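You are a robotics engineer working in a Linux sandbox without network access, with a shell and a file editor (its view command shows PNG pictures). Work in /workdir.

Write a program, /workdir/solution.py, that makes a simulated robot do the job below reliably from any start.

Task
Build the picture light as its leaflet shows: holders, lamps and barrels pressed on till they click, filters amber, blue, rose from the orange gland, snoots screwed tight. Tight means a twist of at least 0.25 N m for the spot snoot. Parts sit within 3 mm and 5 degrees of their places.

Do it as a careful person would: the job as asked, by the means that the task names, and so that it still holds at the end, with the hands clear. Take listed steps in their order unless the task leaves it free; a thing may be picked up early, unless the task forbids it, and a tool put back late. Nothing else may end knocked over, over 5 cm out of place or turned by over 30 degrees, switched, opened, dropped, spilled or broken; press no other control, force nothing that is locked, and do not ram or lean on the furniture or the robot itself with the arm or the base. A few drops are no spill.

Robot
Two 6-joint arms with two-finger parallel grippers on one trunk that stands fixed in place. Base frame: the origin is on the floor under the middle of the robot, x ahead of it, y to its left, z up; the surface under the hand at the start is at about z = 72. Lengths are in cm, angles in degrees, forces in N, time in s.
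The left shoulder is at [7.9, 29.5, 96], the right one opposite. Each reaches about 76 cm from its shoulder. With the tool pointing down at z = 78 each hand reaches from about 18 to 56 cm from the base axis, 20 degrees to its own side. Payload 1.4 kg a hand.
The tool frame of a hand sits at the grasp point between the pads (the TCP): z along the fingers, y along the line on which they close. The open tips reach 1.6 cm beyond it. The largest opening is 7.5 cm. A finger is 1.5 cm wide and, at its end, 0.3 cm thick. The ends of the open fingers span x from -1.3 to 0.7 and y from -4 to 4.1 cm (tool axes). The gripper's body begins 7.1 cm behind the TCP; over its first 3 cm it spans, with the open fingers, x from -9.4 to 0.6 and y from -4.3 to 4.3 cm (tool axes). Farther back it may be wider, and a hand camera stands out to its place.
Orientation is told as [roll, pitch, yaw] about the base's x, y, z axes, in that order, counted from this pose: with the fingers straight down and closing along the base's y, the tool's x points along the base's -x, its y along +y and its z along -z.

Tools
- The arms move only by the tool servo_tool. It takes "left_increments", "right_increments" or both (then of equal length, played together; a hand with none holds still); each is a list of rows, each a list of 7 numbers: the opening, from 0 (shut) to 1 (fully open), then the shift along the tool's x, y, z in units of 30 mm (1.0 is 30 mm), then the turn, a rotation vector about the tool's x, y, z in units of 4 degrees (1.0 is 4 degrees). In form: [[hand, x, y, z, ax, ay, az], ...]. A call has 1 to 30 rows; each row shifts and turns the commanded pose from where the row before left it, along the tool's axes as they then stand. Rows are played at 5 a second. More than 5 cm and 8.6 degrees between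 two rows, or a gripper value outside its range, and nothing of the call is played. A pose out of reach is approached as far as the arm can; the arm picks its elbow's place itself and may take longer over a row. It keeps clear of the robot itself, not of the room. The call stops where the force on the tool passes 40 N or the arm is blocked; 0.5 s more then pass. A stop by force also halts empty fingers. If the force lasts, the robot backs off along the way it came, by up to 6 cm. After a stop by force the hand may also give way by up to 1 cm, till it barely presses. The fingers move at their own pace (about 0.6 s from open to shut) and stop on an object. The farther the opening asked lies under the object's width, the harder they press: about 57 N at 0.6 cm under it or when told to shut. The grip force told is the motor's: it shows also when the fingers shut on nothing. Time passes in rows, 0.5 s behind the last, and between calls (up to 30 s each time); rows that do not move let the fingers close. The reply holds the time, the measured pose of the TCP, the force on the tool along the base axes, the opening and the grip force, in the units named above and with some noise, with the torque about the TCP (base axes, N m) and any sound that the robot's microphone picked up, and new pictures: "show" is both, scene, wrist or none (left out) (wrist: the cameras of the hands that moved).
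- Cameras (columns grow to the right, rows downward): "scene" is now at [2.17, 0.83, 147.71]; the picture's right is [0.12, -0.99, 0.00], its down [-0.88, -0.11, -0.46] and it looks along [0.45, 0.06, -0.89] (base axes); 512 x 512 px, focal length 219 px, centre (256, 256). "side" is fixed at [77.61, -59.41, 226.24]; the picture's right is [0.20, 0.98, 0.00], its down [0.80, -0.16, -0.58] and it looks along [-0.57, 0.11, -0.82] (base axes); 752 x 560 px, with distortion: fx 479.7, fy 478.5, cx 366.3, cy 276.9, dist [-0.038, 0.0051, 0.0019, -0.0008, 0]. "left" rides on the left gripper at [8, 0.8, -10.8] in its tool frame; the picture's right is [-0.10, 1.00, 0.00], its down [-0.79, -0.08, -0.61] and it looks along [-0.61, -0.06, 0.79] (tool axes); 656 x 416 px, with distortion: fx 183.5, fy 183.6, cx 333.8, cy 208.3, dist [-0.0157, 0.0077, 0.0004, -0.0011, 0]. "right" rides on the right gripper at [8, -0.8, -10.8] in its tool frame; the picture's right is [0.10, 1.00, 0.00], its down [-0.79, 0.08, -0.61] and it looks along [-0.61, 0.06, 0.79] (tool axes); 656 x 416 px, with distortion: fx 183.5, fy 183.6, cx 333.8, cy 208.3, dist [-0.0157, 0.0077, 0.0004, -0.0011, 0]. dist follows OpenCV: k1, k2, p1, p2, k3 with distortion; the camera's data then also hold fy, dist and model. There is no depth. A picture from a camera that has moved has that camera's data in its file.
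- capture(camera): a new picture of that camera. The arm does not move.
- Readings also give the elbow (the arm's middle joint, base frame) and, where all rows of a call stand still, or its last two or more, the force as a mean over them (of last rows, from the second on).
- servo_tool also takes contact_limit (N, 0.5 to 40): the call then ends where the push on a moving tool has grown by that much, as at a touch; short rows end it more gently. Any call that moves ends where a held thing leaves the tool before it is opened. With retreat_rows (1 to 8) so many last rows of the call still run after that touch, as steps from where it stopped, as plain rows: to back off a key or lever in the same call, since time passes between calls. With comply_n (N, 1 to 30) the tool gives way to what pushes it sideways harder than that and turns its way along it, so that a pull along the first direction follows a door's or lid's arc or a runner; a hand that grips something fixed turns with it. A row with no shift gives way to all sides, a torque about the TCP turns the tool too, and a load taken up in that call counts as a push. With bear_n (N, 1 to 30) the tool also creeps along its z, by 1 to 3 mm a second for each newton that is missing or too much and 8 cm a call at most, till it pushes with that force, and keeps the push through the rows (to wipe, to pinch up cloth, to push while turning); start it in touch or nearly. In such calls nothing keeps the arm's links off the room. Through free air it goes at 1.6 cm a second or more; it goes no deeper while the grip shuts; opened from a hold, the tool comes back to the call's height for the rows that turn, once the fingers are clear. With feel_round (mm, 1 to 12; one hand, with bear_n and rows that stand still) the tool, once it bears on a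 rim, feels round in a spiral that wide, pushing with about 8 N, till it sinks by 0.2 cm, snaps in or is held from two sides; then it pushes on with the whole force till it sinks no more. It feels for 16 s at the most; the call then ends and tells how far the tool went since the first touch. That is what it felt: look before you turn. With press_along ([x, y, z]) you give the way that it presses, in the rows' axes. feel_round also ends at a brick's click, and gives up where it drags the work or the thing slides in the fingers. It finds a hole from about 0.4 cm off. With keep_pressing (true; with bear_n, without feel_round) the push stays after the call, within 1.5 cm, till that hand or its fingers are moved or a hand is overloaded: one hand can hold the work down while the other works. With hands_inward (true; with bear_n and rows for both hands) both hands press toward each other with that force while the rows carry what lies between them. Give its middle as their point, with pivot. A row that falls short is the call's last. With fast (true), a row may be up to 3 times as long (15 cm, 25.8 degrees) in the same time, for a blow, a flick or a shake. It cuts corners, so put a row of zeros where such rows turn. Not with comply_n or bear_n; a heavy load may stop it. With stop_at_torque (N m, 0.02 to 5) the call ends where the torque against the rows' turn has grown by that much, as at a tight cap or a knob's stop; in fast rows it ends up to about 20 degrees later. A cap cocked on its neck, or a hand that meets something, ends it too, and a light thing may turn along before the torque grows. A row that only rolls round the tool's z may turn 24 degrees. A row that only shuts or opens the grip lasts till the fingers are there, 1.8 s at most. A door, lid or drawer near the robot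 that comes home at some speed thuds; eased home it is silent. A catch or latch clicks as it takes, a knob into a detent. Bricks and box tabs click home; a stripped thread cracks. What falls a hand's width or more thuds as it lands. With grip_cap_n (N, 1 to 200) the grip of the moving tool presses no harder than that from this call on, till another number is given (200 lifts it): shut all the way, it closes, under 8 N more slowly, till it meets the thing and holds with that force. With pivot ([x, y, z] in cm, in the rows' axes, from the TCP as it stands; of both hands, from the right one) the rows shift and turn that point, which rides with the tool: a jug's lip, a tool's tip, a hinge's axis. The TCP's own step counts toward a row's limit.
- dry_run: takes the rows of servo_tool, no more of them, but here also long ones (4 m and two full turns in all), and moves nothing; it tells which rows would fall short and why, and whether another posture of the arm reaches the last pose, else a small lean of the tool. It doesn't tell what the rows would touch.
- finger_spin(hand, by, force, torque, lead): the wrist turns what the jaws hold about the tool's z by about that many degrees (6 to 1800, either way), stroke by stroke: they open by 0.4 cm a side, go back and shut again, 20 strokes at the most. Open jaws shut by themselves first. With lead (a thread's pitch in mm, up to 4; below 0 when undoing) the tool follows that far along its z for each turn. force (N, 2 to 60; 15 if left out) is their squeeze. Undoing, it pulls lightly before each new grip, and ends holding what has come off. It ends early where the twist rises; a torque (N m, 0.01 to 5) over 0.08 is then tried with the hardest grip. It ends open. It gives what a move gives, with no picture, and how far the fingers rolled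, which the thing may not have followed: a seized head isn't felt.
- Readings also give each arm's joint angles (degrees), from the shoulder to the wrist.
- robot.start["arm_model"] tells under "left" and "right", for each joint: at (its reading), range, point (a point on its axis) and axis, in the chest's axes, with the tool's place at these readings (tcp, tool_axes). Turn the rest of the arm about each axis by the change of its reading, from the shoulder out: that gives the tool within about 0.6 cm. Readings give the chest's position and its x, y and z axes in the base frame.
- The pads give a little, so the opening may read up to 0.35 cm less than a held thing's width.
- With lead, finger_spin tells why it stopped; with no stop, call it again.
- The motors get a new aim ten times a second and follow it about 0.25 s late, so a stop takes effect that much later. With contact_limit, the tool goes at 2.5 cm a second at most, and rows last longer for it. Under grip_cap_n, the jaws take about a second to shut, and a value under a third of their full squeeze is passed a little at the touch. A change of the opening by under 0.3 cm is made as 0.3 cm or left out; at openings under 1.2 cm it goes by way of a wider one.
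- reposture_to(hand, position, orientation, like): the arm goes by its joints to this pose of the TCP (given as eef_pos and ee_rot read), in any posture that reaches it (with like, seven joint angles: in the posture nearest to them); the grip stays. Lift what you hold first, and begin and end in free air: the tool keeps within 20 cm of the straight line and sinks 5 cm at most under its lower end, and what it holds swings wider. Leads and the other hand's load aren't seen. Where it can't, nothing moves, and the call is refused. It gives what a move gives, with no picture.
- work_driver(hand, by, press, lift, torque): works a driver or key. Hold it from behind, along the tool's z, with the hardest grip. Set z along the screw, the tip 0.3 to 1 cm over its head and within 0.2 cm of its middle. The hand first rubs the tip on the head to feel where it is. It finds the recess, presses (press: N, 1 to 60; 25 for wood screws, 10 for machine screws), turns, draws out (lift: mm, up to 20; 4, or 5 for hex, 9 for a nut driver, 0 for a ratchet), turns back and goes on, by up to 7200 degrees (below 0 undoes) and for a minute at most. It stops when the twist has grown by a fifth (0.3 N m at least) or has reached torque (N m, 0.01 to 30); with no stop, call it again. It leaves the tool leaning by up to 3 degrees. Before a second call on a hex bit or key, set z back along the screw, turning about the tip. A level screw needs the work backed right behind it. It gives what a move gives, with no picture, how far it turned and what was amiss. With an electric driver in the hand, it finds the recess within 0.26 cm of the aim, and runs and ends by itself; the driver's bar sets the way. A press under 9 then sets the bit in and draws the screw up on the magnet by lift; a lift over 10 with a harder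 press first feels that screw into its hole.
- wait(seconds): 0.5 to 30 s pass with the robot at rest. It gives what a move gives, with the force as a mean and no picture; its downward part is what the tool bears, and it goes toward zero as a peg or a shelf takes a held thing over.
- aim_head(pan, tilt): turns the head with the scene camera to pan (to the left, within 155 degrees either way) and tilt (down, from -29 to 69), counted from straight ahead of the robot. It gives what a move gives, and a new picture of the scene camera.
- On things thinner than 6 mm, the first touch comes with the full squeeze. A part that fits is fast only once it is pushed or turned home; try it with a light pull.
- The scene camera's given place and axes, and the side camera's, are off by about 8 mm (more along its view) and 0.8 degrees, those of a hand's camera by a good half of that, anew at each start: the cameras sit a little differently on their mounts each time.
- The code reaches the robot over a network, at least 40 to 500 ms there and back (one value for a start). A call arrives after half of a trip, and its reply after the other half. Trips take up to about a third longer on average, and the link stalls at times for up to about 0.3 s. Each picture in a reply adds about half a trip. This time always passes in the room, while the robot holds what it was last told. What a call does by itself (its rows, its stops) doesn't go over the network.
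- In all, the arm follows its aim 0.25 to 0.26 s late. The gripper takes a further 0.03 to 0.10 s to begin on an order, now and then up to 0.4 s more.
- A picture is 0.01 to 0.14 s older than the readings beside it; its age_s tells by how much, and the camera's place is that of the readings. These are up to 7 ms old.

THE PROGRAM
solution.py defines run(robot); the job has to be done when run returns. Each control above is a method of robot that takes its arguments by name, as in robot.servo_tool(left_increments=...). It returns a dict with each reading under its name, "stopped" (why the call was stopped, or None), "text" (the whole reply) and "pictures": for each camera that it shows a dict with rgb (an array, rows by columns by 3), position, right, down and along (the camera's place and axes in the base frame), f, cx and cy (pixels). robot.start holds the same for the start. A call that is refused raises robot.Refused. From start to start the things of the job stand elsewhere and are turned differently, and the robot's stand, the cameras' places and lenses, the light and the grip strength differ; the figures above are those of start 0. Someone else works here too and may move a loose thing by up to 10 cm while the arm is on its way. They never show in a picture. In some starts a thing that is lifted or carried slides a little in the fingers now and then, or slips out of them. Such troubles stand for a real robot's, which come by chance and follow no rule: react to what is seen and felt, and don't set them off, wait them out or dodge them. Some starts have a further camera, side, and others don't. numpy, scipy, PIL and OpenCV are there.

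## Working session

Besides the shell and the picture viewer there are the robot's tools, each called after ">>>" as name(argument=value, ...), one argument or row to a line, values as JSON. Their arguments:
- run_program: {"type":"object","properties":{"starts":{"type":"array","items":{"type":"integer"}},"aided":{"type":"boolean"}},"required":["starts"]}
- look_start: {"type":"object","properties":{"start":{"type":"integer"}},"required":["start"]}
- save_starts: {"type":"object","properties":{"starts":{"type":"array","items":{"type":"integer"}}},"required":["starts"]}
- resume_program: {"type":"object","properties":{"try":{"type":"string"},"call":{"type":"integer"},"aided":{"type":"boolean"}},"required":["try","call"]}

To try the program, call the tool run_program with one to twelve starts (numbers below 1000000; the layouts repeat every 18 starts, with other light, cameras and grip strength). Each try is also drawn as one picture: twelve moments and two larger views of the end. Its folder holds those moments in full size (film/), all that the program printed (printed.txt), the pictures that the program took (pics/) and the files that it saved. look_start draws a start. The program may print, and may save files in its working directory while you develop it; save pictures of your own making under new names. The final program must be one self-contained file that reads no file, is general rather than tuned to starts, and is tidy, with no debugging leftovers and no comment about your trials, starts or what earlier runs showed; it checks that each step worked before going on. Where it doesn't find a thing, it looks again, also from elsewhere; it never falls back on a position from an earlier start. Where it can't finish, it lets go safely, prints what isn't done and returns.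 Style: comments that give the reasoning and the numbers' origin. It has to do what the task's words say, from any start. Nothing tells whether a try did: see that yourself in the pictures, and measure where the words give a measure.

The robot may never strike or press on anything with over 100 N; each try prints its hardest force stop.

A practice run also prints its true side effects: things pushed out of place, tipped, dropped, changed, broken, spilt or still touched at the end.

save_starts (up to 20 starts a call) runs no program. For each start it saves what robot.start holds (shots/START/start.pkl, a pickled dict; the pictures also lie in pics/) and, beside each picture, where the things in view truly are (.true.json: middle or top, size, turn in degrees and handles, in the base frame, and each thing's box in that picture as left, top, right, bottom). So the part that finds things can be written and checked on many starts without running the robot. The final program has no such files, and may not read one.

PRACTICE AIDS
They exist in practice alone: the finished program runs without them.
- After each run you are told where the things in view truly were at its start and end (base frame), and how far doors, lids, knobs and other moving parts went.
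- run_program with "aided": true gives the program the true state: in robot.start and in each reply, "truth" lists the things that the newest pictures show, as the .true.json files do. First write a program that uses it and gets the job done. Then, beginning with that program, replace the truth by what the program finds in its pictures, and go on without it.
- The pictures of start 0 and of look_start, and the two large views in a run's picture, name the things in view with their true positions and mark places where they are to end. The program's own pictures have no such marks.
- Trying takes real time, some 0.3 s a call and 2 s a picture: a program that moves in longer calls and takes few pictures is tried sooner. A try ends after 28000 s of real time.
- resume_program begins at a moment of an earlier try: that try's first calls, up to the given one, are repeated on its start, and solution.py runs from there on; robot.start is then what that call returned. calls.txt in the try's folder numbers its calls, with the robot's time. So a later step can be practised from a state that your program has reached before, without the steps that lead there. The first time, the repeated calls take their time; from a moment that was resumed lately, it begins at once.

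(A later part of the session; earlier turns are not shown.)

>>> run_program(
  starts=[120,121,122,123,124,125,126,127,128,129,130,131],
  aided=true,
)

```text
start 120: the program ran to its end; ended at 2086 s after 913 calls; force stops 0; side effects: none; picture: runs/047_start120/film.png
truly, at the start (base frame, cm): ceiling bar middle [44.9, 1.0, 74.5], turned -89.0 degrees; amber filter middle [55.2, 4.7, 73.9], turned 18.0 degrees; blue filter middle [27.9, -3.3, 73.9], turned -94.0 degrees; rose filter middle [35.6, 14.9, 73.9], turned 169.0 degrees; lamp holder middle [33.7, -34.7, 76.3], turned -89.0 degrees; spot lamp middle [56.6, 14.5, 75.0], turned -44.0 degrees; spot barrel middle [31.2, -24.7, 75.7], turned 172.0 degrees; spot snoot middle [31.8, 36.5, 75.0], turned -10.0 degrees; lamp holder middle [47.5, -49.8, 75.0], turned 109.0 degrees; spot lamp middle [28.8, 10.0, 75.0], turned 48.0 degrees; spot barrel middle [43.2, -24.1, 75.7], turned -35.0 degrees; spot snoot middle [40.8, 41.3, 74.7], turned -121.0 degrees; lamp holder middle [53.7, -25.8, 76.2], turned -103.0 degrees; spot lamp middle [56.5, 24.6, 75.0], turned -86.0 degrees; spot barrel middle [56.4, -17.2, 75.7], turned 49.0 degrees; spot snoot middle [54.7, 34.6, 75.0], turned -141.0 degrees
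truly, at the end (base frame, cm): ceiling bar middle [44.9, 1.0, 74.5], turned -89.0 degrees; amber filter middle [44.7, 11.1, 84.7], turned 45.0 degrees; blue filter middle [44.9, 0.1, 84.7], turned -75.0 degrees; rose filter middle [45.0, -10.9, 84.7], turned 122.0 degrees; lamp holder middle [45.1, -10.9, 77.6], turned -90.0 degrees; spot lamp middle [44.7, 11.1, 81.4], turned -91.0 degrees; spot barrel middle [44.7, 11.1, 82.1], turned -159.0 degrees; spot snoot middle [44.7, 11.1, 85.6], turned -94.0 degrees; lamp holder middle [44.7, 11.1, 77.6], turned -90.0 degrees; spot barrel middle [45.1, -10.9, 82.1], turned -34.0 degrees; spot snoot middle [45.0, -10.9, 85.6], turned 87.0 degrees; lamp holder middle [44.9, 0.0, 77.6], turned -90.0 degrees; spot lamp middle [44.9, 0.0, 81.4], turned -89.0 degrees; spot barrel middle [44.9, 0.0, 82.1], turned 65.0 degrees; spot snoot middle [44.9, 0.0, 85.6], turned 168.0 degrees; bag sealer cord middle [31.4, 63.7, 86.4]

start 121: the program ran to its end; ended at 1890 s after 870 calls; force stops 0; side effects: none; picture: runs/047_start121/film.png
truly, at the start (base frame, cm): ceiling bar middle [38.5, -3.4, 74.5], turned -93.0 degrees; amber filter middle [31.0, -2.8, 73.9], turned 9.0 degrees; blue filter middle [23.7, -12.5, 73.9], turned 44.0 degrees; rose filter middle [29.8, 16.7, 73.9], turned -92.0 degrees; lamp holder middle [24.8, -38.2, 76.3], turned -93.0 degrees; spot lamp middle [23.8, 26.3, 75.0], turned 52.0 degrees; spot barrel middle [23.0, -23.8, 75.7], turned 20.0 degrees; spot snoot middle [31.7, 32.5, 75.0], turned -95.0 degrees; lamp holder middle [34.2, -38.6, 76.3], turned -93.0 degrees; spot lamp middle [49.1, 33.6, 75.0], turned 42.0 degrees; spot barrel middle [39.9, -28.5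, 75.7], turned -159.0 degrees; spot snoot middle [41.8, 28.1, 75.0], turned -5.0 degrees; lamp holder middle [44.4, -49.0, 73.9], turned 10.0 degrees; spot lamp middle [46.8, 21.3, 75.1], turned -93.0 degrees; spot barrel middle [47.6, -14.8, 75.7], turned 130.0 degrees; spot snoot middle [49.7, 8.3, 75.0], turned -39.0 degrees
truly, at the end (base frame, cm): ceiling bar middle [38.5, -3.4, 74.5], turned -93.0 degrees; amber filter middle [39.0, 6.7, 84.7], turned 13.0 degrees; blue filter middle [38.5, -4.3, 84.7], turned 80.0 degrees; rose filter middle [37.8, -15.2, 84.7], turned -149.0 degrees; lamp holder middle [38.4, -4.3, 77.6], turned -94.0 degrees; spot barrel middle [37.8, -15.3, 82.1], turned 45.0 degrees; spot snoot middle [39.0, 6.7, 85.6], turned 178.0 degrees; lamp holder middle [37.9, -15.3, 77.6], turned -94.0 degrees; spot barrel middle [39.0, 6.7, 82.1], turned -110.0 degrees; spot snoot middle [38.4, -4.3, 85.6], turned -60.0 degrees; lamp holder middle [39.0, 6.7, 77.6], turned 86.0 degrees; spot lamp middle [37.8, -15.3, 81.5], turned -95.0 degrees; spot barrel middle [38.4, -4.3, 82.1], turned 123.0 degrees; spot snoot middle [37.8, -15.2, 85.6], turned -178.0 degrees; pastel box middle [24.0, -57.3, 73.1], turned -2.0 degrees; fern stamp middle [35.0, -57.3, 73.2], turned -94.0 degrees

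start 122: the program ran to its end; ended at 3010 s after 1365 calls; force stops 0; side effects: none; picture: runs/047_start122/film.png
truly, at the start (base frame, cm): ceiling bar middle [45.2, 0.9, 74.5], turned -89.0 degrees; amber filter middle [55.9, -11.4, 73.9], turned -169.0 degrees; blue filter middle [32.0, -7.0, 73.9], turned -155.0 degrees; rose filter middle [32.1, 4.8, 73.9], turned 67.0 degrees; lamp holder middle [29.7, -39.3, 76.2], turned -67.0 degrees; spot lamp middle [30.9, 17.9, 75.0], turned -66.0 degrees; spot barrel middle [32.8, -19.7, 75.7], turned -69.0 degrees; spot snoot middle [33.3, 37.4, 75.0], turned -2.0 degrees; lamp holder middle [45.5, -43.9, 73.9], turned -32.0 degrees; spot lamp middle [55.3, 43.5, 73.3], turned -168.0 degrees; spot barrel middle [38.2, -28.4, 75.7], turned -32.0 degrees; spot snoot middle [41.7, 40.7, 74.8], turned 91.0 degrees; lamp holder middle [57.4, -23.6, 76.2], turned -63.0 degrees; spot lamp middle [55.2, 12.3, 75.0], turned 106.0 degrees; spot barrel middle [56.5, 3.4, 75.7], turned -84.0 degrees; spot snoot middle [55.7, 19.6, 75.0], turned -95.0 degrees
truly, at the end (base frame, cm): ceiling bar middle [45.2, 0.8, 74.5], turned -89.0 degrees; amber filter middle [45.0, 10.9, 84.7], turned 138.0 degrees; blue filter middle [45.2, -0.1, 84.7], turned -145.0 degrees; rose filter middle [45.4, -11.1, 84.7], turned 74.0 degrees; lamp holder middle [45.4, -11.1, 77.6], turned -89.0 degrees; spot lamp middle [45.2, -0.2, 81.4], turned -93.0 degrees; spot barrel middle [45.2, -0.2, 82.1], turned -84.0 degrees; spot snoot middle [45.0, 10.9, 85.6], turned -24.0 degrees; lamp holder middle [45.2, -0.2, 77.6], turned 90.0 degrees; spot barrel middle [45.4, -11.1, 82.1], turned 36.0 degrees; spot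 snoot middle [45.5, -11.1, 85.6], turned -19.0 degrees; lamp holder middle [45.0, 10.9, 77.6], turned -90.0 degrees; spot lamp middle [45.0, 10.9, 81.4], turned 89.0 degrees; spot barrel middle [45.0, 10.9, 82.1], turned -67.0 degrees; spot snoot middle [45.2, -0.2, 85.6], turned -128.0 degrees; bag sealer plug middle [27.0, 60.3, 93.8], turned 180.0 degrees

start 123: the program ran to its end; ended at 2117 s after 953 calls; force stops 0; side effects: none; picture: runs/047_start123/film.png
truly, at the start (base frame, cm): ceiling bar middle [35.6, -2.1, 74.5], turned -91.0 degrees; amber filter middle [47.0, -17.3, 73.9], turned -99.0 degrees; blue filter middle [19.2, -2.7, 73.9], turned -129.0 degrees; rose filter middle [47.6, 15.2, 73.9], turned -168.0 degrees; lamp holder middle [22.8, -37.2, 76.3], turned -91.0 degrees; spot lamp middle [25.2, 12.8, 75.0], turned 79.0 degrees; spot barrel middle [22.1, -24.4, 75.7], turned 128.0 degrees; spot snoot middle [24.4, 31.8, 75.0], turned 179.0 degrees; lamp holder middle [34.4, -56.5, 74.6], turned 169.0 degrees; spot lamp middle [29.3, 1.3, 75.0], turned 0.0 degrees; spot barrel middle [32.6, -24.2, 75.7], turned -47.0 degrees; spot snoot middle [33.2, 33.8, 75.0], turned 171.0 degrees; lamp holder middle [41.8, -37.6, 76.3], turned -91.0 degrees; spot lamp middle [35.8, 26.2, 75.0], turned -154.0 degrees; spot barrel middle [43.1, -28.2, 75.7], turned 118.0 degrees; spot snoot middle [42.2, 35.9, 75.0], turned 115.0 degrees
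truly, at the end (base frame, cm): ceiling bar middle [35.5, -2.1, 74.5], turned -92.0 degrees; amber filter middle [35.9, 8.2, 84.7], turned -84.0 degrees; blue filter middle [35.5, -3.0, 84.7], turned -118.0 degrees; rose filter middle [35.2, -14.0, 84.7], turned 137.0 degrees; lamp holder middle [35.5, -3.0, 77.6], turned -92.0 degrees; spot lamp middle [35.5, -3.0, 81.4], turned 85.0 degrees; spot barrel middle [35.2, -14.0, 82.1], turned 153.0 degrees; spot snoot middle [35.9, 8.2, 85.6], turned 66.0 degrees; lamp holder middle [35.8, 8.1, 77.7], turned 87.0 degrees; spot lamp middle [35.2, -14.0, 81.4], turned -92.0 degrees; spot barrel middle [35.5, -3.0, 82.1], turned -73.0 degrees; spot snoot middle [35.5, -3.0, 85.6], turned 83.0 degrees; lamp holder middle [35.2, -14.0, 77.6], turned -93.0 degrees; spot lamp middle [35.8, 8.1, 81.5], turned -90.0 degrees; spot barrel middle [35.8, 8.1, 82.1], turned 169.0 degrees; spot snoot middle [35.2, -13.9, 85.6], turned -39.0 degrees

start 124: the program ran to its end; ended at 1906 s after 885 calls; force stops 0; side effects: none; picture: runs/047_start124/film.png
truly, at the start (base frame, cm): ceiling bar middle [40.7, 6.0, 74.5], turned -92.0 degrees; amber filter middle [28.6, 1.8, 73.9], turned -167.0 degrees; blue filter middle [26.0, -9.6, 73.9], turned 64.0 degrees; rose filter middle [49.9, 1.4, 73.9], turned -96.0 degrees; lamp holder middle [27.7, -29.0, 76.3], turned -92.0 degrees; spot lamp middle [30.6, 22.8, 75.0], turned -72.0 degrees; spot barrel middle [30.3, -20.5, 75.7], turned -17.0 degrees; spot snoot middle [26.8, 38.8, 75.0], turned -157.0 degrees; lamp holder middle [51.5, -7.5, 76.2], turned 46.0 degrees; spot lamp middle [31.4, 13.9, 75.0], turned -155.0 degrees; spot barrel middle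 [37.4, -20.3, 75.7], turned -92.0 degrees; spot snoot middle [40.2, 46.0, 74.8], turned -32.0 degrees; lamp holder middle [54.7, -38.3, 73.9], turned 149.0 degrees; spot lamp middle [46.3, 35.5, 75.0], turned -117.0 degrees; spot barrel middle [46.8, -16.3, 75.7], turned -146.0 degrees; spot snoot middle [49.2, 12.2, 75.0], turned -20.0 degrees
truly, at the end (base frame, cm): ceiling bar middle [40.6, 6.0, 74.5], turned -92.0 degrees; amber filter middle [40.9, 16.1, 84.7], turned -114.0 degrees; blue filter middle [40.5, 5.1, 84.7], turned 100.0 degrees; rose filter middle [40.2, -5.9, 84.7], turned -36.0 degrees; lamp holder middle [40.2, -5.9, 77.6], turned -93.0 degrees; spot lamp middle [41.0, 16.1, 81.4], turned -94.0 degrees; spot barrel middle [41.0, 16.1, 82.1], turned 5.0 degrees; spot snoot middle [40.6, 5.1, 85.6], turned 92.0 degrees; lamp holder middle [40.6, 5.1, 77.6], turned 87.0 degrees; spot lamp middle [40.2, -5.9, 81.5], turned 86.0 degrees; spot barrel middle [40.6, 5.1, 82.1], turned -58.0 degrees; spot snoot middle [40.2, -5.9, 85.6], turned 180.0 degrees; lamp holder middle [41.0, 16.1, 77.6], turned -93.0 degrees; spot lamp middle [40.6, 5.1, 81.4], turned -93.0 degrees; spot barrel middle [40.2, -5.9, 82.1], turned -154.0 degrees; spot snoot middle [41.0, 16.1, 85.6], turned -58.0 degrees

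start 125: the program ran to its end; ended at 2118 s after 912 calls; force stops 0; side effects: none; picture: runs/047_start125/film.png
truly, at the start (base frame, cm): ceiling bar middle [46.0, 10.9, 74.5], turned -90.0 degrees; amber filter middle [29.7, 9.8, 73.9], turned -45.0 degrees; blue filter middle [38.1, -1.8, 73.9], turned 19.0 degrees; rose filter middle [34.0, 19.9, 73.9], turned -90.0 degrees; lamp holder middle [30.1, -34.7, 74.6], turned -97.0 degrees; spot lamp middle [30.2, 45.9, 75.0], turned -153.0 degrees; spot barrel middle [38.5, -12.4, 75.7], turned -46.0 degrees; spot snoot middle [35.5, 27.9, 75.0], turned -62.0 degrees; lamp holder middle [40.2, -34.3, 74.6], turned 92.0 degrees; spot lamp middle [57.1, 30.4, 75.0], turned 102.0 degrees; spot barrel middle [54.7, -31.5, 75.3], turned 22.0 degrees; spot snoot middle [41.6, 47.3, 75.0], turned 120.0 degrees; lamp holder middle [57.9, -5.6, 76.2], turned -108.0 degrees; spot lamp middle [54.2, 11.5, 75.0], turned 34.0 degrees; spot barrel middle [51.4, -18.1, 75.7], turned -125.0 degrees; spot snoot middle [51.6, 42.1, 75.0], turned 153.0 degrees
truly, at the end (base frame, cm): ceiling bar middle [45.9, 10.9, 74.5], turned -90.0 degrees; amber filter middle [45.9, 21.0, 84.7], turned 4.0 degrees; blue filter middle [45.9, 10.0, 84.7], turned -17.0 degrees; rose filter middle [45.8, -0.9, 84.7], turned -125.0 degrees; lamp holder middle [46.0, 21.0, 77.6], turned -91.0 degrees; spot lamp middle [46.0, 21.0, 81.4], turned 89.0 degrees; spot barrel middle [46.0, 21.0, 82.1], turned 6.0 degrees; spot snoot middle [46.0, 21.0, 85.6], turned -55.0 degrees; lamp holder middle [45.9, 10.0, 77.6], turned 89.0 degrees; spot lamp middle [45.8, -1.0, 81.5], turned 91.0 degrees; spot barrel middle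 [45.9, 10.0, 82.1], turned -166.0 degrees; spot snoot middle [45.8, -1.0, 85.6], turned 45.0 degrees; lamp holder middle [45.8, -1.0, 77.6], turned -91.0 degrees; spot barrel middle [45.8, -1.0, 82.1], turned -98.0 degrees; spot snoot middle [45.9, 10.0, 85.6], turned 90.0 degrees; pastel box middle [29.0, -42.5, 73.1], turned -3.0 degrees

start 126: the program ran to its end; ended at 2046 s after 938 calls; force stops 0; side effects: none; picture: runs/047_start126/film.png
truly, at the start (base frame, cm): ceiling bar middle [34.9, 5.8, 74.5], turned -89.0 degrees; amber filter middle [19.8, 2.1, 73.9], turned -14.0 degrees; blue filter middle [21.2, -6.7, 73.9], turned 89.0 degrees; rose filter middle [45.9, 1.7, 73.9], turned -91.0 degrees; lamp holder middle [22.2, -23.4, 76.2], turned -104.0 degrees; spot lamp middle [47.1, 29.6, 75.0], turned 62.0 degrees; spot barrel middle [18.5, -14.5, 75.7], turned 82.0 degrees; spot snoot middle [19.5, 43.2, 75.0], turned 11.0 degrees; lamp holder middle [45.6, -9.6, 76.2], turned -64.0 degrees; spot lamp middle [25.7, 22.6, 75.0], turned 7.0 degrees; spot barrel middle [35.8, -20.1, 75.7], turned 172.0 degrees; spot snoot middle [46.1, 18.2, 75.0], turned 43.0 degrees; lamp holder middle [41.4, -38.4, 73.9], turned 159.0 degrees; spot lamp middle [21.7, 16.5, 75.0], turned 169.0 degrees; spot barrel middle [46.1, -23.7, 75.7], turned -113.0 degrees; spot snoot middle [36.0, 36.7, 75.0], turned 105.0 degrees
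truly, at the end (base frame, cm): ceiling bar middle [34.7, 5.9, 74.5], turned -89.0 degrees; amber filter middle [34.6, 16.0, 84.7], turned 1.0 degrees; blue filter middle [34.8, 5.0, 84.7], turned 158.0 degrees; rose filter middle [34.9, -6.1, 84.7], turned -156.0 degrees; lamp holder middle [35.0, -6.0, 77.6], turned -90.0 degrees; spot lamp middle [35.0, -6.0, 81.4], turned 89.0 degrees; spot barrel middle [34.5, 16.0, 82.1], turned -53.0 degrees; spot snoot middle [34.9, -6.0, 85.6], turned 127.0 degrees; lamp holder middle [34.8, 5.0, 77.6], turned -90.0 degrees; spot lamp middle [34.8, 5.0, 81.4], turned -93.0 degrees; spot barrel middle [34.9, -6.0, 82.1], turned -155.0 degrees; spot snoot middle [34.8, 5.0, 85.6], turned 16.0 degrees; lamp holder middle [34.5, 16.0, 77.6], turned -90.0 degrees; spot lamp middle [34.5, 16.0, 81.4], turned 89.0 degrees; spot barrel middle [34.8, 5.0, 82.1], turned -77.0 degrees; spot snoot middle [34.5, 16.0, 85.6], turned 33.0 degrees

start 127: the program ran to its end; ended at 1580 s after 809 calls; force stops 0; side effects: none; picture: runs/047_start127/film.png
truly, at the start (base frame, cm): ceiling bar middle [46.3, 7.6, 74.5], turned 95.0 degrees; amber filter middle [37.4, -14.3, 73.9], turned -2.0 degrees; blue filter middle [31.4, -2.6, 73.9], turned 70.0 degrees; rose filter middle [24.3, 5.0, 73.9], turned 133.0 degrees; lamp holder middle [28.7, -24.7, 76.2], turned -20.0 degrees; spot lamp middle [24.2, 20.2, 75.0], turned -142.0 degrees; spot barrel middle [28.7, -12.9, 75.7], turned 116.0 degrees; spot snoot middle [24.5, 37.9, 75.0], turned -171.0 degrees; lamp holder middle [47.2, -25.0, 76.2], turned -117.0 degrees; spot lamp middle [36.9, 25.9, 75.0], turned -144.0 degrees; spot barrel middle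 [48.6, -14.0, 75.7], turned 3.0 degrees; spot snoot middle [38.6, 40.5, 75.0], turned 180.0 degrees; lamp holder middle [46.1, -36.0, 76.2], turned 164.0 degrees; spot lamp middle [30.9, 45.7, 73.3], turned -180.0 degrees; spot barrel middle [35.9, 7.1, 75.7], turned 119.0 degrees; spot snoot middle [51.2, 40.7, 75.0], turned -45.0 degrees
truly, at the end (base frame, cm): ceiling bar middle [46.2, 7.7, 74.5], turned 95.0 degrees; amber filter middle [47.1, -2.4, 84.7], turned 5.0 degrees; blue filter middle [46.1, 8.6, 84.7], turned 100.0 degrees; rose filter middle [45.0, 19.6, 84.7], turned 173.0 degrees; lamp holder middle [45.1, 19.5, 77.6], turned 94.0 degrees; spot barrel middle [46.1, 8.6, 82.1], turned 152.0 degrees; spot snoot middle [45.1, 19.6, 85.6], turned -136.0 degrees; lamp holder middle [46.1, 8.6, 77.6], turned -86.0 degrees; spot lamp middle [46.1, 8.6, 81.4], turned -85.0 degrees; spot barrel middle [47.1, -2.4, 82.1], turned 23.0 degrees; spot snoot middle [46.1, 8.6, 85.6], turned 113.0 degrees; lamp holder middle [47.1, -2.4, 77.6], turned -86.0 degrees; spot barrel middle [45.1, 19.6, 82.1], turned 177.0 degrees; spot snoot middle [47.1, -2.4, 85.6], turned -106.0 degrees; pastel box middle [24.0, -47.3, 73.1], turned -2.0 degrees; fern stamp middle [35.0, -47.3, 73.2], turned -94.0 degrees

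start 128: the program ran to its end; ended at 2056 s after 1023 calls; force stops 0; side effects: none; picture: runs/047_start128/film.png
truly, at the start (base frame, cm): ceiling bar middle [49.2, -1.8, 74.5], turned -92.0 degrees; amber filter middle [39.7, -5.0, 73.9], turned -83.0 degrees; blue filter middle [34.6, -14.9, 73.9], turned 1.0 degrees; rose filter middle [40.6, 8.2, 73.9], turned 99.0 degrees; lamp holder middle [36.6, -44.4, 74.4], turned 134.0 degrees; spot lamp middle [59.4, 14.1, 75.0], turned -118.0 degrees; spot barrel middle [32.8, -23.3, 75.7], turned 161.0 degrees; spot snoot middle [35.1, 35.5, 75.0], turned 80.0 degrees; lamp holder middle [46.0, -45.7, 73.9], turned 178.0 degrees; spot lamp middle [38.7, 15.2, 75.0], turned -124.0 degrees; spot barrel middle [46.0, -28.1, 75.7], turned -92.0 degrees; spot snoot middle [46.4, 31.4, 75.0], turned 168.0 degrees; lamp holder middle [60.8, -18.1, 76.2], turned -19.0 degrees; spot lamp middle [60.9, 1.3, 75.0], turned 122.0 degrees; spot barrel middle [58.4, -29.2, 75.7], turned -121.0 degrees; spot snoot middle [54.9, 33.8, 75.0], turned 169.0 degrees
truly, at the end (base frame, cm): ceiling bar middle [49.1, -1.8, 74.5], turned -92.0 degrees; amber filter middle [49.5, 8.2, 84.7], turned -68.0 degrees; blue filter middle [49.1, -2.7, 84.7], turned -11.0 degrees; rose filter middle [48.8, -13.7, 84.7], turned 93.0 degrees; lamp holder middle [49.1, -2.7, 77.6], turned -93.0 degrees; spot lamp middle [49.1, -2.7, 81.4], turned -94.0 degrees; spot barrel middle [49.5, 8.3, 82.1], turned -169.0 degrees; spot snoot middle [49.5, 8.3, 85.6], turned 23.0 degrees; lamp holder middle [49.5, 8.3, 77.6], turned -93.0 degrees; spot lamp middle [48.7, -13.7, 81.5], turned -95.0 degrees; spot barrel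 middle [48.7, -13.7, 82.1], turned -83.0 degrees; spot snoot middle [49.1, -2.7, 85.6], turned 139.0 degrees; lamp holder middle [48.7, -13.7, 77.6], turned -93.0 degrees; spot lamp middle [49.5, 8.3, 81.4], turned 87.0 degrees; spot barrel middle [49.1, -2.7, 82.1], turned -82.0 degrees; spot snoot middle [48.7, -13.7, 85.6], turned 10.0 degrees

start 129: the program ran to its end; ended at 2063 s after 954 calls; force stops 0; side effects: none; picture: runs/047_start129/film.png
truly, at the start (base frame, cm): ceiling bar middle [50.0, 0.9, 74.5], turned -91.0 degrees; amber filter middle [37.9, -1.9, 73.9], turned 17.0 degrees; blue filter middle [60.7, -14.2, 73.9], turned 167.0 degrees; rose filter middle [39.8, 16.3, 73.9], turned -142.0 degrees; lamp holder middle [39.0, -18.2, 76.2], turned -12.0 degrees; spot lamp middle [51.0, 21.5, 74.5], turned 21.0 degrees; spot barrel middle [37.1, 5.4, 75.7], turned -11.0 degrees; spot snoot middle [37.8, 37.1, 75.0], turned -169.0 degrees; lamp holder middle [42.1, -27.0, 75.1], turned 6.0 degrees; spot lamp middle [32.5, 13.1, 75.0], turned 18.0 degrees; spot barrel middle [46.2, -21.0, 75.7], turned 88.0 degrees; spot snoot middle [50.5, 41.4, 74.6], turned 87.0 degrees; lamp holder middle [60.8, -44.9, 74.6], turned -84.0 degrees; spot lamp middle [62.8, 14.5, 75.0], turned -168.0 degrees; spot barrel middle [54.6, -24.9, 75.7], turned -118.0 degrees; spot snoot middle [59.1, 35.1, 75.0], turned -66.0 degrees
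truly, at the end (base frame, cm): ceiling bar middle [50.0, 1.0, 74.5], turned -91.0 degrees; amber filter middle [50.2, 11.1, 84.7], turned 38.0 degrees; blue filter middle [50.1, 0.1, 84.7], turned -170.0 degrees; rose filter middle [49.9, -10.9, 84.7], turned -175.0 degrees; lamp holder middle [50.2, 11.1, 77.6], turned 88.0 degrees; spot lamp middle [50.0, 0.1, 81.5], turned 91.0 degrees; spot barrel middle [50.2, 11.1, 82.1], turned 14.0 degrees; spot snoot middle [50.2, 11.1, 85.6], turned 150.0 degrees; lamp holder middle [49.8, -10.9, 77.6], turned -92.0 degrees; spot lamp middle [49.8, -10.9, 81.5], turned -92.0 degrees; spot barrel middle [49.8, -10.9, 82.1], turned 46.0 degrees; spot snoot middle [49.8, -10.9, 85.6], turned -85.0 degrees; lamp holder middle [50.0, 0.1, 77.6], turned -92.0 degrees; spot lamp middle [50.2, 11.1, 81.4], turned -92.0 degrees; spot barrel middle [50.0, 0.0, 82.1], turned -94.0 degrees; spot snoot middle [50.0, 0.0, 85.6], turned -92.0 degrees

start 130: the program ran to its end; ended at 1741 s after 856 calls; force stops 0; side effects: none; picture: runs/047_start130/film.png
truly, at the start (base frame, cm): ceiling bar middle [45.2, 6.3, 74.5], turned -89.0 degrees; amber filter middle [56.2, 19.9, 73.9], turned -113.0 degrees; blue filter middle [32.2, -12.3, 73.9], turned 166.0 degrees; rose filter middle [31.8, 3.0, 73.9], turned 58.0 degrees; lamp holder middle [33.7, -29.3, 76.3], turned -89.0 degrees; spot lamp middle [30.9, 24.3, 75.0], turned -36.0 degrees; spot barrel middle [29.3, -22.0, 75.7], turned 117.0 degrees; spot snoot middle [28.5, 45.9, 74.6], turned -27.0 degrees; lamp holder middle [48.1, -21.4, 76.2], turned 113.0 degrees; spot lamp middle [55.8, 7.8, 75.0], turned 34.0 degrees; spot barrel middle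 [57.2, -19.4, 75.7], turned 38.0 degrees; spot snoot middle [42.1, 39.8, 75.0], turned -179.0 degrees; lamp holder middle [40.8, -19.3, 76.2], turned 88.0 degrees; spot lamp middle [41.2, 26.9, 74.5], turned -170.0 degrees; spot barrel middle [54.6, -11.2, 75.7], turned 48.0 degrees; spot snoot middle [53.4, 42.1, 75.0], turned -24.0 degrees
truly, at the end (base frame, cm): ceiling bar middle [45.1, 6.3, 74.5], turned -89.0 degrees; amber filter middle [44.9, 16.5, 84.7], turned -123.0 degrees; blue filter middle [45.2, 5.5, 84.7], turned -173.0 degrees; rose filter middle [45.3, -5.6, 84.7], turned 15.0 degrees; lamp holder middle [45.3, -5.6, 77.6], turned -90.0 degrees; spot lamp middle [45.0, 16.4, 81.4], turned -94.0 degrees; spot barrel middle [45.0, 16.4, 82.1], turned 154.0 degrees; spot snoot middle [45.3, -5.6, 85.6], turned 166.0 degrees; lamp holder middle [45.1, 5.4, 77.6], turned 90.0 degrees; spot lamp middle [45.3, -5.6, 81.5], turned 91.0 degrees; spot barrel middle [45.1, 5.4, 82.1], turned 56.0 degrees; spot snoot middle [45.0, 16.4, 85.6], turned 139.0 degrees; lamp holder middle [45.0, 16.4, 77.6], turned 90.0 degrees; spot lamp middle [45.1, 5.4, 81.4], turned -90.0 degrees; spot barrel middle [45.3, -5.6, 82.1], turned 66.0 degrees; spot snoot middle [45.1, 5.4, 85.6], turned -83.0 degrees

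start 131: the program ran to its end; ended at 1947 s after 859 calls; force stops 0; side effects: none; picture: runs/047_start131/film.png
truly, at the start (base frame, cm): ceiling bar middle [43.7, 0.4, 74.5], turned -93.0 degrees; amber filter middle [33.0, 4.7, 73.9], turned 34.0 degrees; blue filter middle [35.4, 14.9, 73.9], turned 102.0 degrees; rose filter middle [31.7, -16.8, 73.9], turned -95.0 degrees; lamp holder middle [32.0, -3.4, 76.2], turned 66.0 degrees; spot lamp middle [48.9, 33.4, 75.0], turned 76.0 degrees; spot barrel middle [38.6, -24.1, 75.7], turned -7.0 degrees; spot snoot middle [41.2, 40.7, 74.7], turned -128.0 degrees; lamp holder middle [39.4, -34.9, 76.3], turned -93.0 degrees; spot lamp middle [56.6, 21.0, 75.0], turned 28.0 degrees; spot barrel middle [28.9, -45.3, 74.4], turned -3.0 degrees; spot snoot middle [56.0, 34.6, 75.0], turned 166.0 degrees; lamp holder middle [55.0, -17.9, 76.2], turned 66.0 degrees; spot lamp middle [34.8, 21.3, 75.0], turned 95.0 degrees; spot barrel middle [51.4, -30.0, 75.7], turned -159.0 degrees; spot snoot middle [54.5, 9.9, 75.0], turned 149.0 degrees
truly, at the end (base frame, cm): ceiling bar middle [43.6, 0.3, 74.5], turned -93.0 degrees; amber filter middle [44.2, 10.5, 84.7], turned 47.0 degrees; blue filter middle [43.6, -0.5, 84.7], turned 91.0 degrees; rose filter middle [42.8, -11.5, 84.7], turned -138.0 degrees; lamp holder middle [44.2, 10.4, 77.6], turned 86.0 degrees; spot lamp middle [43.6, -0.6, 81.4], turned 85.0 degrees; spot barrel middle [43.6, -0.6, 82.1], turned 12.0 degrees; spot snoot middle [42.8, -11.5, 85.6], turned 76.0 degrees; lamp holder middle [42.9, -11.5, 77.6], turned -94.0 degrees; spot lamp middle [44.2, 10.4, 81.4], turned 88.0 degrees; spot barrel middle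 [44.2, 10.4, 82.1], turned 93.0 degrees; spot snoot middle [43.6, -0.6, 85.6], turned 114.0 degrees; lamp holder middle [43.6, -0.6, 77.6], turned 86.0 degrees; spot lamp middle [42.9, -11.5, 81.5], turned 84.0 degrees; spot barrel middle [42.9, -11.5, 82.1], turned -138.0 degrees; spot snoot middle [44.2, 10.4, 85.6], turned 163.0 degrees
```

```bash
cd /workdir; for f in runs/047_start*/out.txt; do echo "== $f $(tail -n1 $f | cut -c1-60)"; grep -E "TROUBLE|GAVE|on holder" $f | cut -c1-130; done; cat dev/src/77_screw.py; grep -h -i "tight\|torque" runs/047_start120/out.txt | tail -8 | cut -c1-170
```

```text
== runs/047_start120/out.txt [913 2086s] real 4171 cpu 288
== runs/047_start121/out.txt [870 1890s] real 3625 cpu 199
[738 1557s] TROUBLE the snoot is not where it was 
== runs/047_start122/out.txt [1365 3010s] real 5787 cpu 369
[152 321s] TROUBLE the holder is not where it was 
[253 552s] TROUBLE the holder does not find its socket 
[357 779s] TROUBLE the lamp is not where it was 
[366 794s] on holder? 0 0.38
[366 794s] on holder? 1 0.45
[366 794s] on holder? 2 0.72
[374 819s] TROUBLE the fingers did not close on the lamp as planned 
[385 842s] on holder? 0 0.67
[385 842s] on holder? 1 0.44
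[385 842s] on holder? 2 0.4
[808 1648s] TROUBLE the barrel does not find its socket 
[1060 2144s] TROUBLE no clear way leads there 
== runs/047_start123/out.txt [953 2117s] real 4177 cpu 187
[174 341s] TROUBLE the holder is not where it was 
[685 1396s] TROUBLE no clear way leads there 
[735 1535s] TROUBLE the snoot does not find its barrel 
== runs/047_start124/out.txt [885 1906s] real 3738 cpu 241
[173 321s] TROUBLE something lies under the holder 
[179 336s] TROUBLE something lies under the holder 
[349 680s] TROUBLE stopped in row 5 (right hand): the held thing left the tool; the commanded pose is now the measured one 
== runs/047_start125/out.txt [912 2118s] real 4054 cpu 265
== runs/047_start126/out.txt [938 2046s] real 3874 cpu 192
[390 746s] TROUBLE the robot will not take its hand there 
[585 1130s] TROUBLE the fingers did not close on the rose as planned 
== runs/047_start127/out.txt [809 1580s] real 3458 cpu 141
[522 850s] TROUBLE the snoot is not where it was 
== runs/047_start128/out.txt [1023 2056s] real 4317 cpu 194
[229 409s] TROUBLE the holder does not find its socket 
[560 1022s] TROUBLE the amber is not where it was 
== runs/047_start129/out.txt [954 2063s] real 4101 cpu 278
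[139 250s] TROUBLE the holder is not where it was 
== runs/047_start130/out.txt [856 1741s] real 3626 cpu 152
[262 454s] TROUBLE the hand is held up on its way 
== runs/047_start131/out.txt [859 1947s] real 3865 cpu 165
[264 526s] TROUBLE stopped in row 6 (right hand): the held thing left the tool; the commanded pose is now the measured one 
[277 552s] on holder? 2 0.67


class Screwing:
    """Turns a snoot that sits on its barrel till it is tight.

    Its thread is right-handed and three turns long. A far snoot is reached only with the hand
    leaning, so the strokes go about the snoot's axis and not about the tool's.
    """

    HOLD = KINDS["snoot"].hold
    OPENING = HOLD.width + 1.4
    TIGHT = 0.38  # N m over the twist of free turning: the 0.25 asked, and more than the reading's error

    def __init__(self, bench, slot):
        self.bench, self.snoot, self.free_twists = bench, bench.stations[slot]["snoot"], [0.09]
        stand_up(bench)
        swings, options = np.arange(-130, 131, 10), []
        for self.arm in bench.arms:
            for self.lean in range(-30, 51, 5):
                costs = cramp(bench, self.arm, self.tools(swings), self.OPENING, bench.stations[slot].values())
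                # Long strokes are quicker. Their last 10 degrees are kept for drawing tight.
                options += [(costs[low:high + 1].max() + 30 / (high - low - 1), self.arm, self.lean, swings[high], swings[low + 1])
                            for low in range(len(swings)) for high in range(low + 3, min(low + 14, len(swings)))]
        cost, self.arm, self.lean, self.first, self.last = min(options, key=lambda option: option[0])
        note("sweep", round(cost, 1), self.arm.side, self.lean, self.first, self.last)
        if cost == np.inf:
            raise Trouble("no hand has room to turn the snoot")

    @property
    def outward(self):
        return heading(self.snoot.frame[:3, 3] - self.arm.base[:3, 3])

    @property
    def swing(self):
        return wrapped(heading(self.arm.tool[:3, 1]) - 90 - self.outward)

    @property
    def twist(self):
        """What resists the turn about the snoot's axis, in N m."""
        state, lever = self.arm.state, self.arm.tool[:3, 3] - self.snoot.frame[:3, 3]
        return state.torque[2] + np.cross(lever, state.force)[2] / 100

    def tools(self, swings):
        return pose(self.snoot.frame[:3, 3] + 0.15 * Z) @ inverse(grip_at(self.HOLD, self.lean, self.outward + swings))

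    def swing_to(self, goal, pace, **options):
        """Take the hand round the snoot, `pace` degrees a row."""
        swings = np.linspace(self.swing, goal, int(abs(goal - self.swing) / 7.5) + 2)[1:]
        self.arm.follow(list(backward(self.arm.base, self.tools(swings))), pace / 2, rest=2, **options)

    def grasp_at(self, swing):
        if self.arm.state.grip > 5:
            self.arm.grip(self.OPENING)
        self.swing_to(swing, 8)
        self.arm.grip(0)
        if abs(self.arm.state.width - self.HOLD.width) > 0.4:
            raise Trouble("the fingers did not close on the snoot")

    def draw_tight(self):
        """Turn on in small steps, and tell whether the twist comes."""
        twists = []
        for goal in self.swing - 1.5 * np.arange(1, 8):
            self.swing_to(goal, 1.5, push=5)
            twists.append(self.twist - np.median(self.free_twists))
            if min(twists[-2:]) > self.TIGHT and len(twists) > 1:
                break
        note("draw", np.round(twists, 2), tr(self.arm, self.snoot.frame[:3, 3]))
        # Where the barrel turns along in its holder first, the twist stays lower.
        return np.mean(twists[-2:]) > 0.28

    def stroke(self):
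        """One stroke clockwise. Tells whether the snoot then holds."""
        self.grasp_at(self.first)
        if self.snoot.turned < 150:  # it may still hang on the rim
            self.arm.wiggle(self.snoot.frame[:3, 3], 4.5)
        start, holds = self.swing, False
        while not holds and self.swing > self.last + 4:
            try:
                # A stop comes 0.25 s late, so the last half turn goes slowly.
                self.swing_to(self.last, 8 if self.snoot.turned + start - self.last < 950 else 2, push=5, stop_at_torque=0.2)
                self.free_twists.append(self.twist)
                break
            except Trouble:
                holds = self.draw_tight()
        self.snoot.turned += start - self.swing
        note("stroke", round(self.snoot.turned), round(self.twist, 2), self.arm.state.force, tr(self.arm, self.snoot.frame[:3, 3]))
        return holds

    def undo(self):
        while self.snoot.turned > -60:
            self.grasp_at(self.last)
            self.swing_to(self.first, 8, stop_at_torque=0.8)
            self.snoot.turned -= self.first - self.last

    def tighten(self):
        """Turn the snoot till it is tight, for four turns at most."""
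        arm, holds, limit = self.arm, False, self.snoot.turned + 1440
        arm.opening = FULL_OPENING
        go_above(self.bench, arm, self.tools(self.first), APPROACH)
        look_round(self.bench, arm)
        reach_for(arm, self.tools(self.first))
        while not holds and self.snoot.turned < limit:
            holds = self.stroke()
        if holds and self.snoot.turned < 800:  # it has jammed askew
            self.undo()
            holds = False
        self.snoot.fast = holds
        with suppress(Trouble):
            self.swing_to(self.swing + 1, 1)
        let_go(arm)
        if not holds:
            raise Trouble("the snoot did not come tight")
[671 1420s]   | servo_tool stopped in row 6 (left hand): the torque grew by the amount asked; the commanded pose is now the measured one
[779 1728s]   | servo_tool stopped in row 28 (right hand): the torque grew by the amount asked; the commanded pose is now the measured one
[899 2062s]   | servo_tool stopped in row 6 (right hand): the torque grew by the amount asked; the commanded pose is now the measured one
```

```bash
cd /workdir; show(){ echo "== $1"; awk -v a=$2 -v b=$3 'match($0,/^\[[0-9]+/){n=substr($0,2,RLENGTH-1)+0} n>=a&&n<=b' runs/047_start$1/out.txt | grep -vE "round|socket fits|\] bar |stack|held " | cut -c1-150; }; show 122 335 420; show 122 1050 1075 | head -20; show 123 675 700 | head; show 124 160 190
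```

```text
== 122
[335 735s] straight [-0.07 -0.33  0.  ] [ 0.03 -0.04  0.63] [-3.17  1.49  5.89]
[336 737s] press 14 [-0.21  0.14  0.39] [ 1.31 -0.72 12.01] False
[337 739s]   | servo_tool heard: snap
[337 739s] press 22 [-0.58  0.42 -0.2 ] [ 0.9  -0.35 17.87] True
[338 741s] unloaded [0.08 0.07 0.11] [-0.37 -0.25 -2.07]
[340 745s] CHECKPOINT n3 call 340
[340 745s] FETCH lamp [32.01 17.42 74.89] tilt 0 slot 2 right cost 0.6 lean 25.0 width 3.38
[346 758s] seen 1 0.27 [-0.2   0.42  0.  ] [-0.01 -0.   -0.  ]
[357 779s] seen 3 0.17 [-0.18 -0.26 -0.01] [-0.    0.01 -0.  ]
[357 779s] TROUBLE the lamp is not where it was 
[366 794s] on socket? 0 0.3
[366 794s] on holder? 0 0.38
[366 794s] on socket? 1 0.29
[366 794s] on holder? 1 0.45
[366 794s] on socket? 2 0.24
[366 794s] on holder? 2 0.72
[366 794s] FETCH lamp [ 45.6  -10.54  81.91] tilt 68 slot 2 right cost 2.0 lean 25.0 width 3.38
[372 811s] seen 1 0.39 [-0.58 -1.01 -0.  ] [-0.    0.   -6.78]
[373 817s] reach [-0.    0.26 -0.09] step [ 0.03  1.92  0.   -1.38  0.   -0.04] lag [-0.52  1.15 -1.07 -0.13  0.64 -0.43] lean [ 0.46 -0.51  0.1 ]
[374 819s] width 0.0
[374 819s] TROUBLE the fingers did not close on the lamp as planned 
[385 842s] on socket? 0 0.56
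[385 842s] on holder? 0 0.67
[385 842s] on socket? 1 0.46
[385 842s] on holder? 1 0.44
[385 842s] on socket? 2 0.33
[385 842s] on holder? 2 0.4
== 122
[1058 2136s] INSPECT rose 0.76 0.06 0.1 3 filter[45.4, -11.0, 84.7] y79 t0 barrel[45.5, -11.0, 82.1] y42 t0
[1058 2136s] CHECKPOINT n12 call 1058
[1058 2136s] FETCH snoot [34.84 36.91 75.  ] tilt 0 slot 0 left cost 1.1 lean 15.0 width 5.58
[1060 2144s] TROUBLE no clear way leads there 
[1060 2144s] FETCH snoot [34.84 36.91 75.  ] tilt 0 slot 0 left cost 1.4 lean 15.0 width 5.58
[1064 2150s] seen 1 0.48 [ 0.07 -0.01 -0.07] [-0.06  0.01  0.  ]
[1065 2154s] reach [0.1  0.05 0.05] step [-0.    2.88  0.   -2.34  0.    0.  ] lag [ 0.23  1.42 -0.   -0.4  -0.52  0.54] lean [ 0.2  -1.4   0.23]
[1066 2156s] width 5.6
[1068 2158s] MOUNT snoot 0 cost 0.1 spin 80
[1072 2164s] hover 1.62 sunk 0.42 in-area mm2 4.64 [ 0.   -0.04  0.  ]
[1075 2171s] snoot down [ 0.28 -0.01  1.66] 1.66(1.5 t3 b0)
== 123
[680 1385s] draw [0.08 0.22 0.29 0.34 0.36 0.36 0.37]  bar74.5 y-91 der77.6 y-93 rel82.1 y-74 oot85.6 y82
[680 1385s] stroke 1089 0.47 [ 0.44  0.38 -0.89]  bar74.5 y-91 der77.6 y-93 rel82.1 y-74 oot85.6 y82
[683 1391s] CHECKPOINT n13 call 683
[683 1391s] FETCH snoot [41.53 36.27 75.  ] tilt 0 slot 2 left cost 2.0 lean 35.0 width 5.58
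[685 1396s] TROUBLE no clear way leads there 
[685 1396s] FETCH snoot [41.53 36.27 75.  ] tilt 0 slot 2 left cost 2.2 lean 35.0 width 5.58
[689 1402s] seen 1 0.57 [-0.07 -0.08 -0.05] [-0.08  0.02 -0.  ]
[690 1407s] reach [-0.28  0.   -0.19] step [ 0.01  3.31  0.   -2.93 -0.   -0.01] lag [-0.34  0.9  -0.29 -0.7   0.54  0.59] lean [0.01 0.41 0.1 ]
[691 1409s] width 5.55
== 124
[160 285s] CHECKPOINT n2 call 160
[160 285s] FETCH holder [ 54.89 -37.52  73.7 ] tilt 67 slot 0 right cost 8.6 lean -55.0 width 4.9
[164 302s] seen 1 0.72 [-0.09  0.2  -0.03] [-0.08  0.04  1.92]
[165 306s] reach [-0.23 -0.05 -0.21] step [-0.01  1.44  0.   -1.18  0.    0.01] lag [ 0.44  1.29 -0.02 -0.86  0.5   0.5 ] lean [ 0.09 -0.04  0.03]
[166 308s] width 4.93
[168 310s] stop? 8.2 inf [ 32.51 -16.24  74.03] 68
[173 321s] put down [-1.03 -0.72  1.98]
[173 321s] TROUBLE something lies under the holder 
[174 327s] stop? 8.5 inf [33.55 -6.64 74.03] 68
[179 336s] put down [-0.08 -0.16  2.3 ]
[179 336s] TROUBLE something lies under the holder 
[180 342s] stop? 12.6 inf [ 31.45 -10.93  74.03] 68
[185 351s] put down [-0.09 -0.05 -0.25]
[188 355s] seen 1 0.68 [-0.06  0.08 -0.03] [-0.04 -0.01 -0.26]
[188 355s] FETCH holder [ 31.28 -13.66  75.12] tilt 67 slot 0 right cost 9.2 lean -45.0 width 4.9
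```

```bash
cd /workdir; cat dev/src/48_travel.py
```

```text
def surroundings(board):
    """What stands round the board, as generous blocks in the board's frame."""
    return [Thing("bench", board.frame, [block(40, 120, -8, 32, UNKNOWN, at=(-69, 0))]),
            Thing("twine", board.frame, [block(16, 14, -1.2, 16, UNKNOWN, at=(58, 31))])]


# The two leaflets lean back behind the board: their places in its frame, give or take 4 cm, and
# a solid that takes in one of them with all that is behind it and 8 mm to spare.
LEAFLETS = [pose([x, 22, 0]) for x in (-21.75, 22.75)]
LEAFLET_ROOM = [Solid([(x, y, z) for x in (-23.5, 23.5) for y, z in ((-0.9, -1.2), (15.6, 26.2), (30, 26.2), (30, -1.2))], UNKNOWN)]


def unseen_leaflet(board, place):
    return Thing("leaflet", board.frame @ shifted(place, -4 * Y), LEAFLET_ROOM)


# The robot aims a hand no nearer to its beam and its arms' feet than these boxes let these balls
# come (centre in the tool frame, radius). They fit what dry_run answers to within 0.7 cm.
TRUNK = Thing("trunk", pose(), [block(32, 86, 79.3, 85.5, HAND), *(block(21.6, 8, 80, 100.5, HAND, at=(0, y)) for y in (-29.5, 29.5))])
HAND_BALLS = np.array([[8.8, 0, -12, 1.8], [-4.4, 0, -17.3, 3.5], *(
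    [x, side * y, z, radius] for side in (-1, 1) for x, y, z, radius in (
        (-0.1, 3.6, 0.8, 1.5), (-1.2, 4, -5, 3.1), (-7.6, 4.2, -6.2, 2.9), (9.8, 2.3, -12.8, 0.1)))])


def trunk_room(arm, joints):
    frames = joint_frames(arm.given_base, joints - arm.errors[:6])
    centres = np.concatenate([apply(frames[6], HAND_BALLS[:, :3]), apply(frames[3], X[None])], -2)
    beyond = np.array([np.maximum(box.corners.min(0) - centres, centres - box.corners.max(0)) for box in TRUNK.solids])
    return (np.linalg.norm(np.maximum(beyond, 0), axis=-1) - np.r_[HAND_BALLS[:, 3], 5.8]).min((0, -1))


def limbs(arm):
    frames = joint_frames(arm.base, arm.joints)
    held = [arm.held.at(frames[6] @ arm.held.grip)] if arm.held else []
    return [Thing("hand", frames[6], hand_solids(arm.state.width)), *held,
            *(Thing("arm", frames[k], solids) for k, solids in LIMBS.items())]


def arm_room(arm, joints, width, things, carried=np.zeros((0, 3)), enough=3.0):
    """The room that the arm has at these joints, with carried points given in the tool frame."""
    frames = joint_frames(arm.base, joints)
    points = apply(frames[6], np.concatenate([hand_points(width), carried]))
    balls = np.concatenate([apply(frames[k], centres) for k, centres in LIMB_BALLS.items()], -2)
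    radii = np.r_[np.zeros(points.shape[-2]), np.full(balls.shape[-2], 4.5)]
    return clearance(np.concatenate([points, balls], -2), things, radii, enough)


def route(arm, goal, things, carried=np.zeros((0, 3))):
    """Corners of a short way to the goal joints that keeps clear of the things."""
    start, width = arm.joints, max(arm.state.width, arm.opening)
    ends = arm_room(arm, np.array([start, goal]), width, things, carried)

    def margin(corners):
        """How fast the room grows along the way from either end, till it is 2.5 cm."""
        steps = np.concatenate([np.linspace(first, last, int(np.abs(last - first).max() / 2.5) + 2)
                                for first, last in zip(corners, corners[1:])])
        if trunk_room(arm, steps).min() < min(trunk_room(arm, steps[[0, -1]]).min() - 0.3, 1):
            return -np.inf
        places, rooms = forward(arm.base, steps)[:, :3, 3], arm_room(arm, steps, width, things, carried)
        gone = np.linalg.norm(places[:, None] - places[[0, -1]], axis=-1) + 1e-3
        growth = np.max((rooms[:, None] - ends + 0.2) / gone, 1)
        return growth[rooms < 2.5].min(initial=np.inf)

    def tucked(joints, share):
        return joints + share * (np.array([joints[0], 0, 100, 55, 0, joints[5]]) - joints)

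    def detours(joints):
        """Ways out from one end: none, tucked in, raised by the shoulder, or straight up."""
        ups = list(backward(arm.base, shifted(forward(arm.base, joints), np.outer([5, 10, 15], Z))))
        ways = [[], *([tucked(joints, share)] for share in (0.3, 0.6, 1)),
                *([joints + degrees * np.array([0, -1, 0.3, 0.5, 0, 0])] for degrees in (8, 16, 28)),
                ups[:1], ups[:2], ups, [ups[0], tucked(ups[0], 0.6)], [*ups[:2], tucked(ups[1], 0.6)]]
        return [way for way in ways if all(joint_room(corner) >= min(joint_room(joints), 0) for corner in way)]

    ways = [[start, *first, *last[::-1], goal] for first in detours(start) for last in detours(goal)]
    ways.sort(key=lambda way: np.abs(np.diff(way, axis=0) * [1, 1, 1, 0.6, 0.6, 0.5]).max(1).sum())
    # The shortest way that gets clear briskly; failing that, the one that gets clear best.
    tight, refusals = [], 0
    for way in ways:
        growth = margin(way)
        if growth >= 0.3 and refusals < 12:
            if arm.allows(way[1:]):
                return way[1:]
            refusals += 1
        elif 0 < growth < 0.3:
            tight.append((growth, way))
    for _, way in sorted(tight, key=lambda pair: -pair[0])[:4]:
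        if arm.allows(way[1:]):
            return way[1:]
    raise Trouble("no clear way leads there")


def viewpoints(arm, target, distance, lean, yaw):
    """Joints that show the target in the clear part of the picture, nearest to the wish first."""
    leans, yaws, extra = (grid.ravel() for grid in np.meshgrid(
        np.arange(-20, 81, 10), np.arange(-130, 131, 10), [0, 4, 9]))
    axes = turn(2, yaws) @ turn(1, -leans) @ FINGERS_DOWN
    # 16 degrees off the fingers' direction, the target shows 45 rows above their tips.
    sight = arm.given_mount[:3, 3] + np.outer(distance + extra, turn(1, -16) @ Z)
    joints = backward(arm.base, pose(target - (axes @ sight[..., None])[..., 0], axes))
    cost = np.abs(leans - lean) + 0.5 * np.abs(yaws - yaw) + 4 * extra
    order = np.argsort(cost, kind="stable")
    return joints[order[joint_room(joints[order]) > 3]]
```

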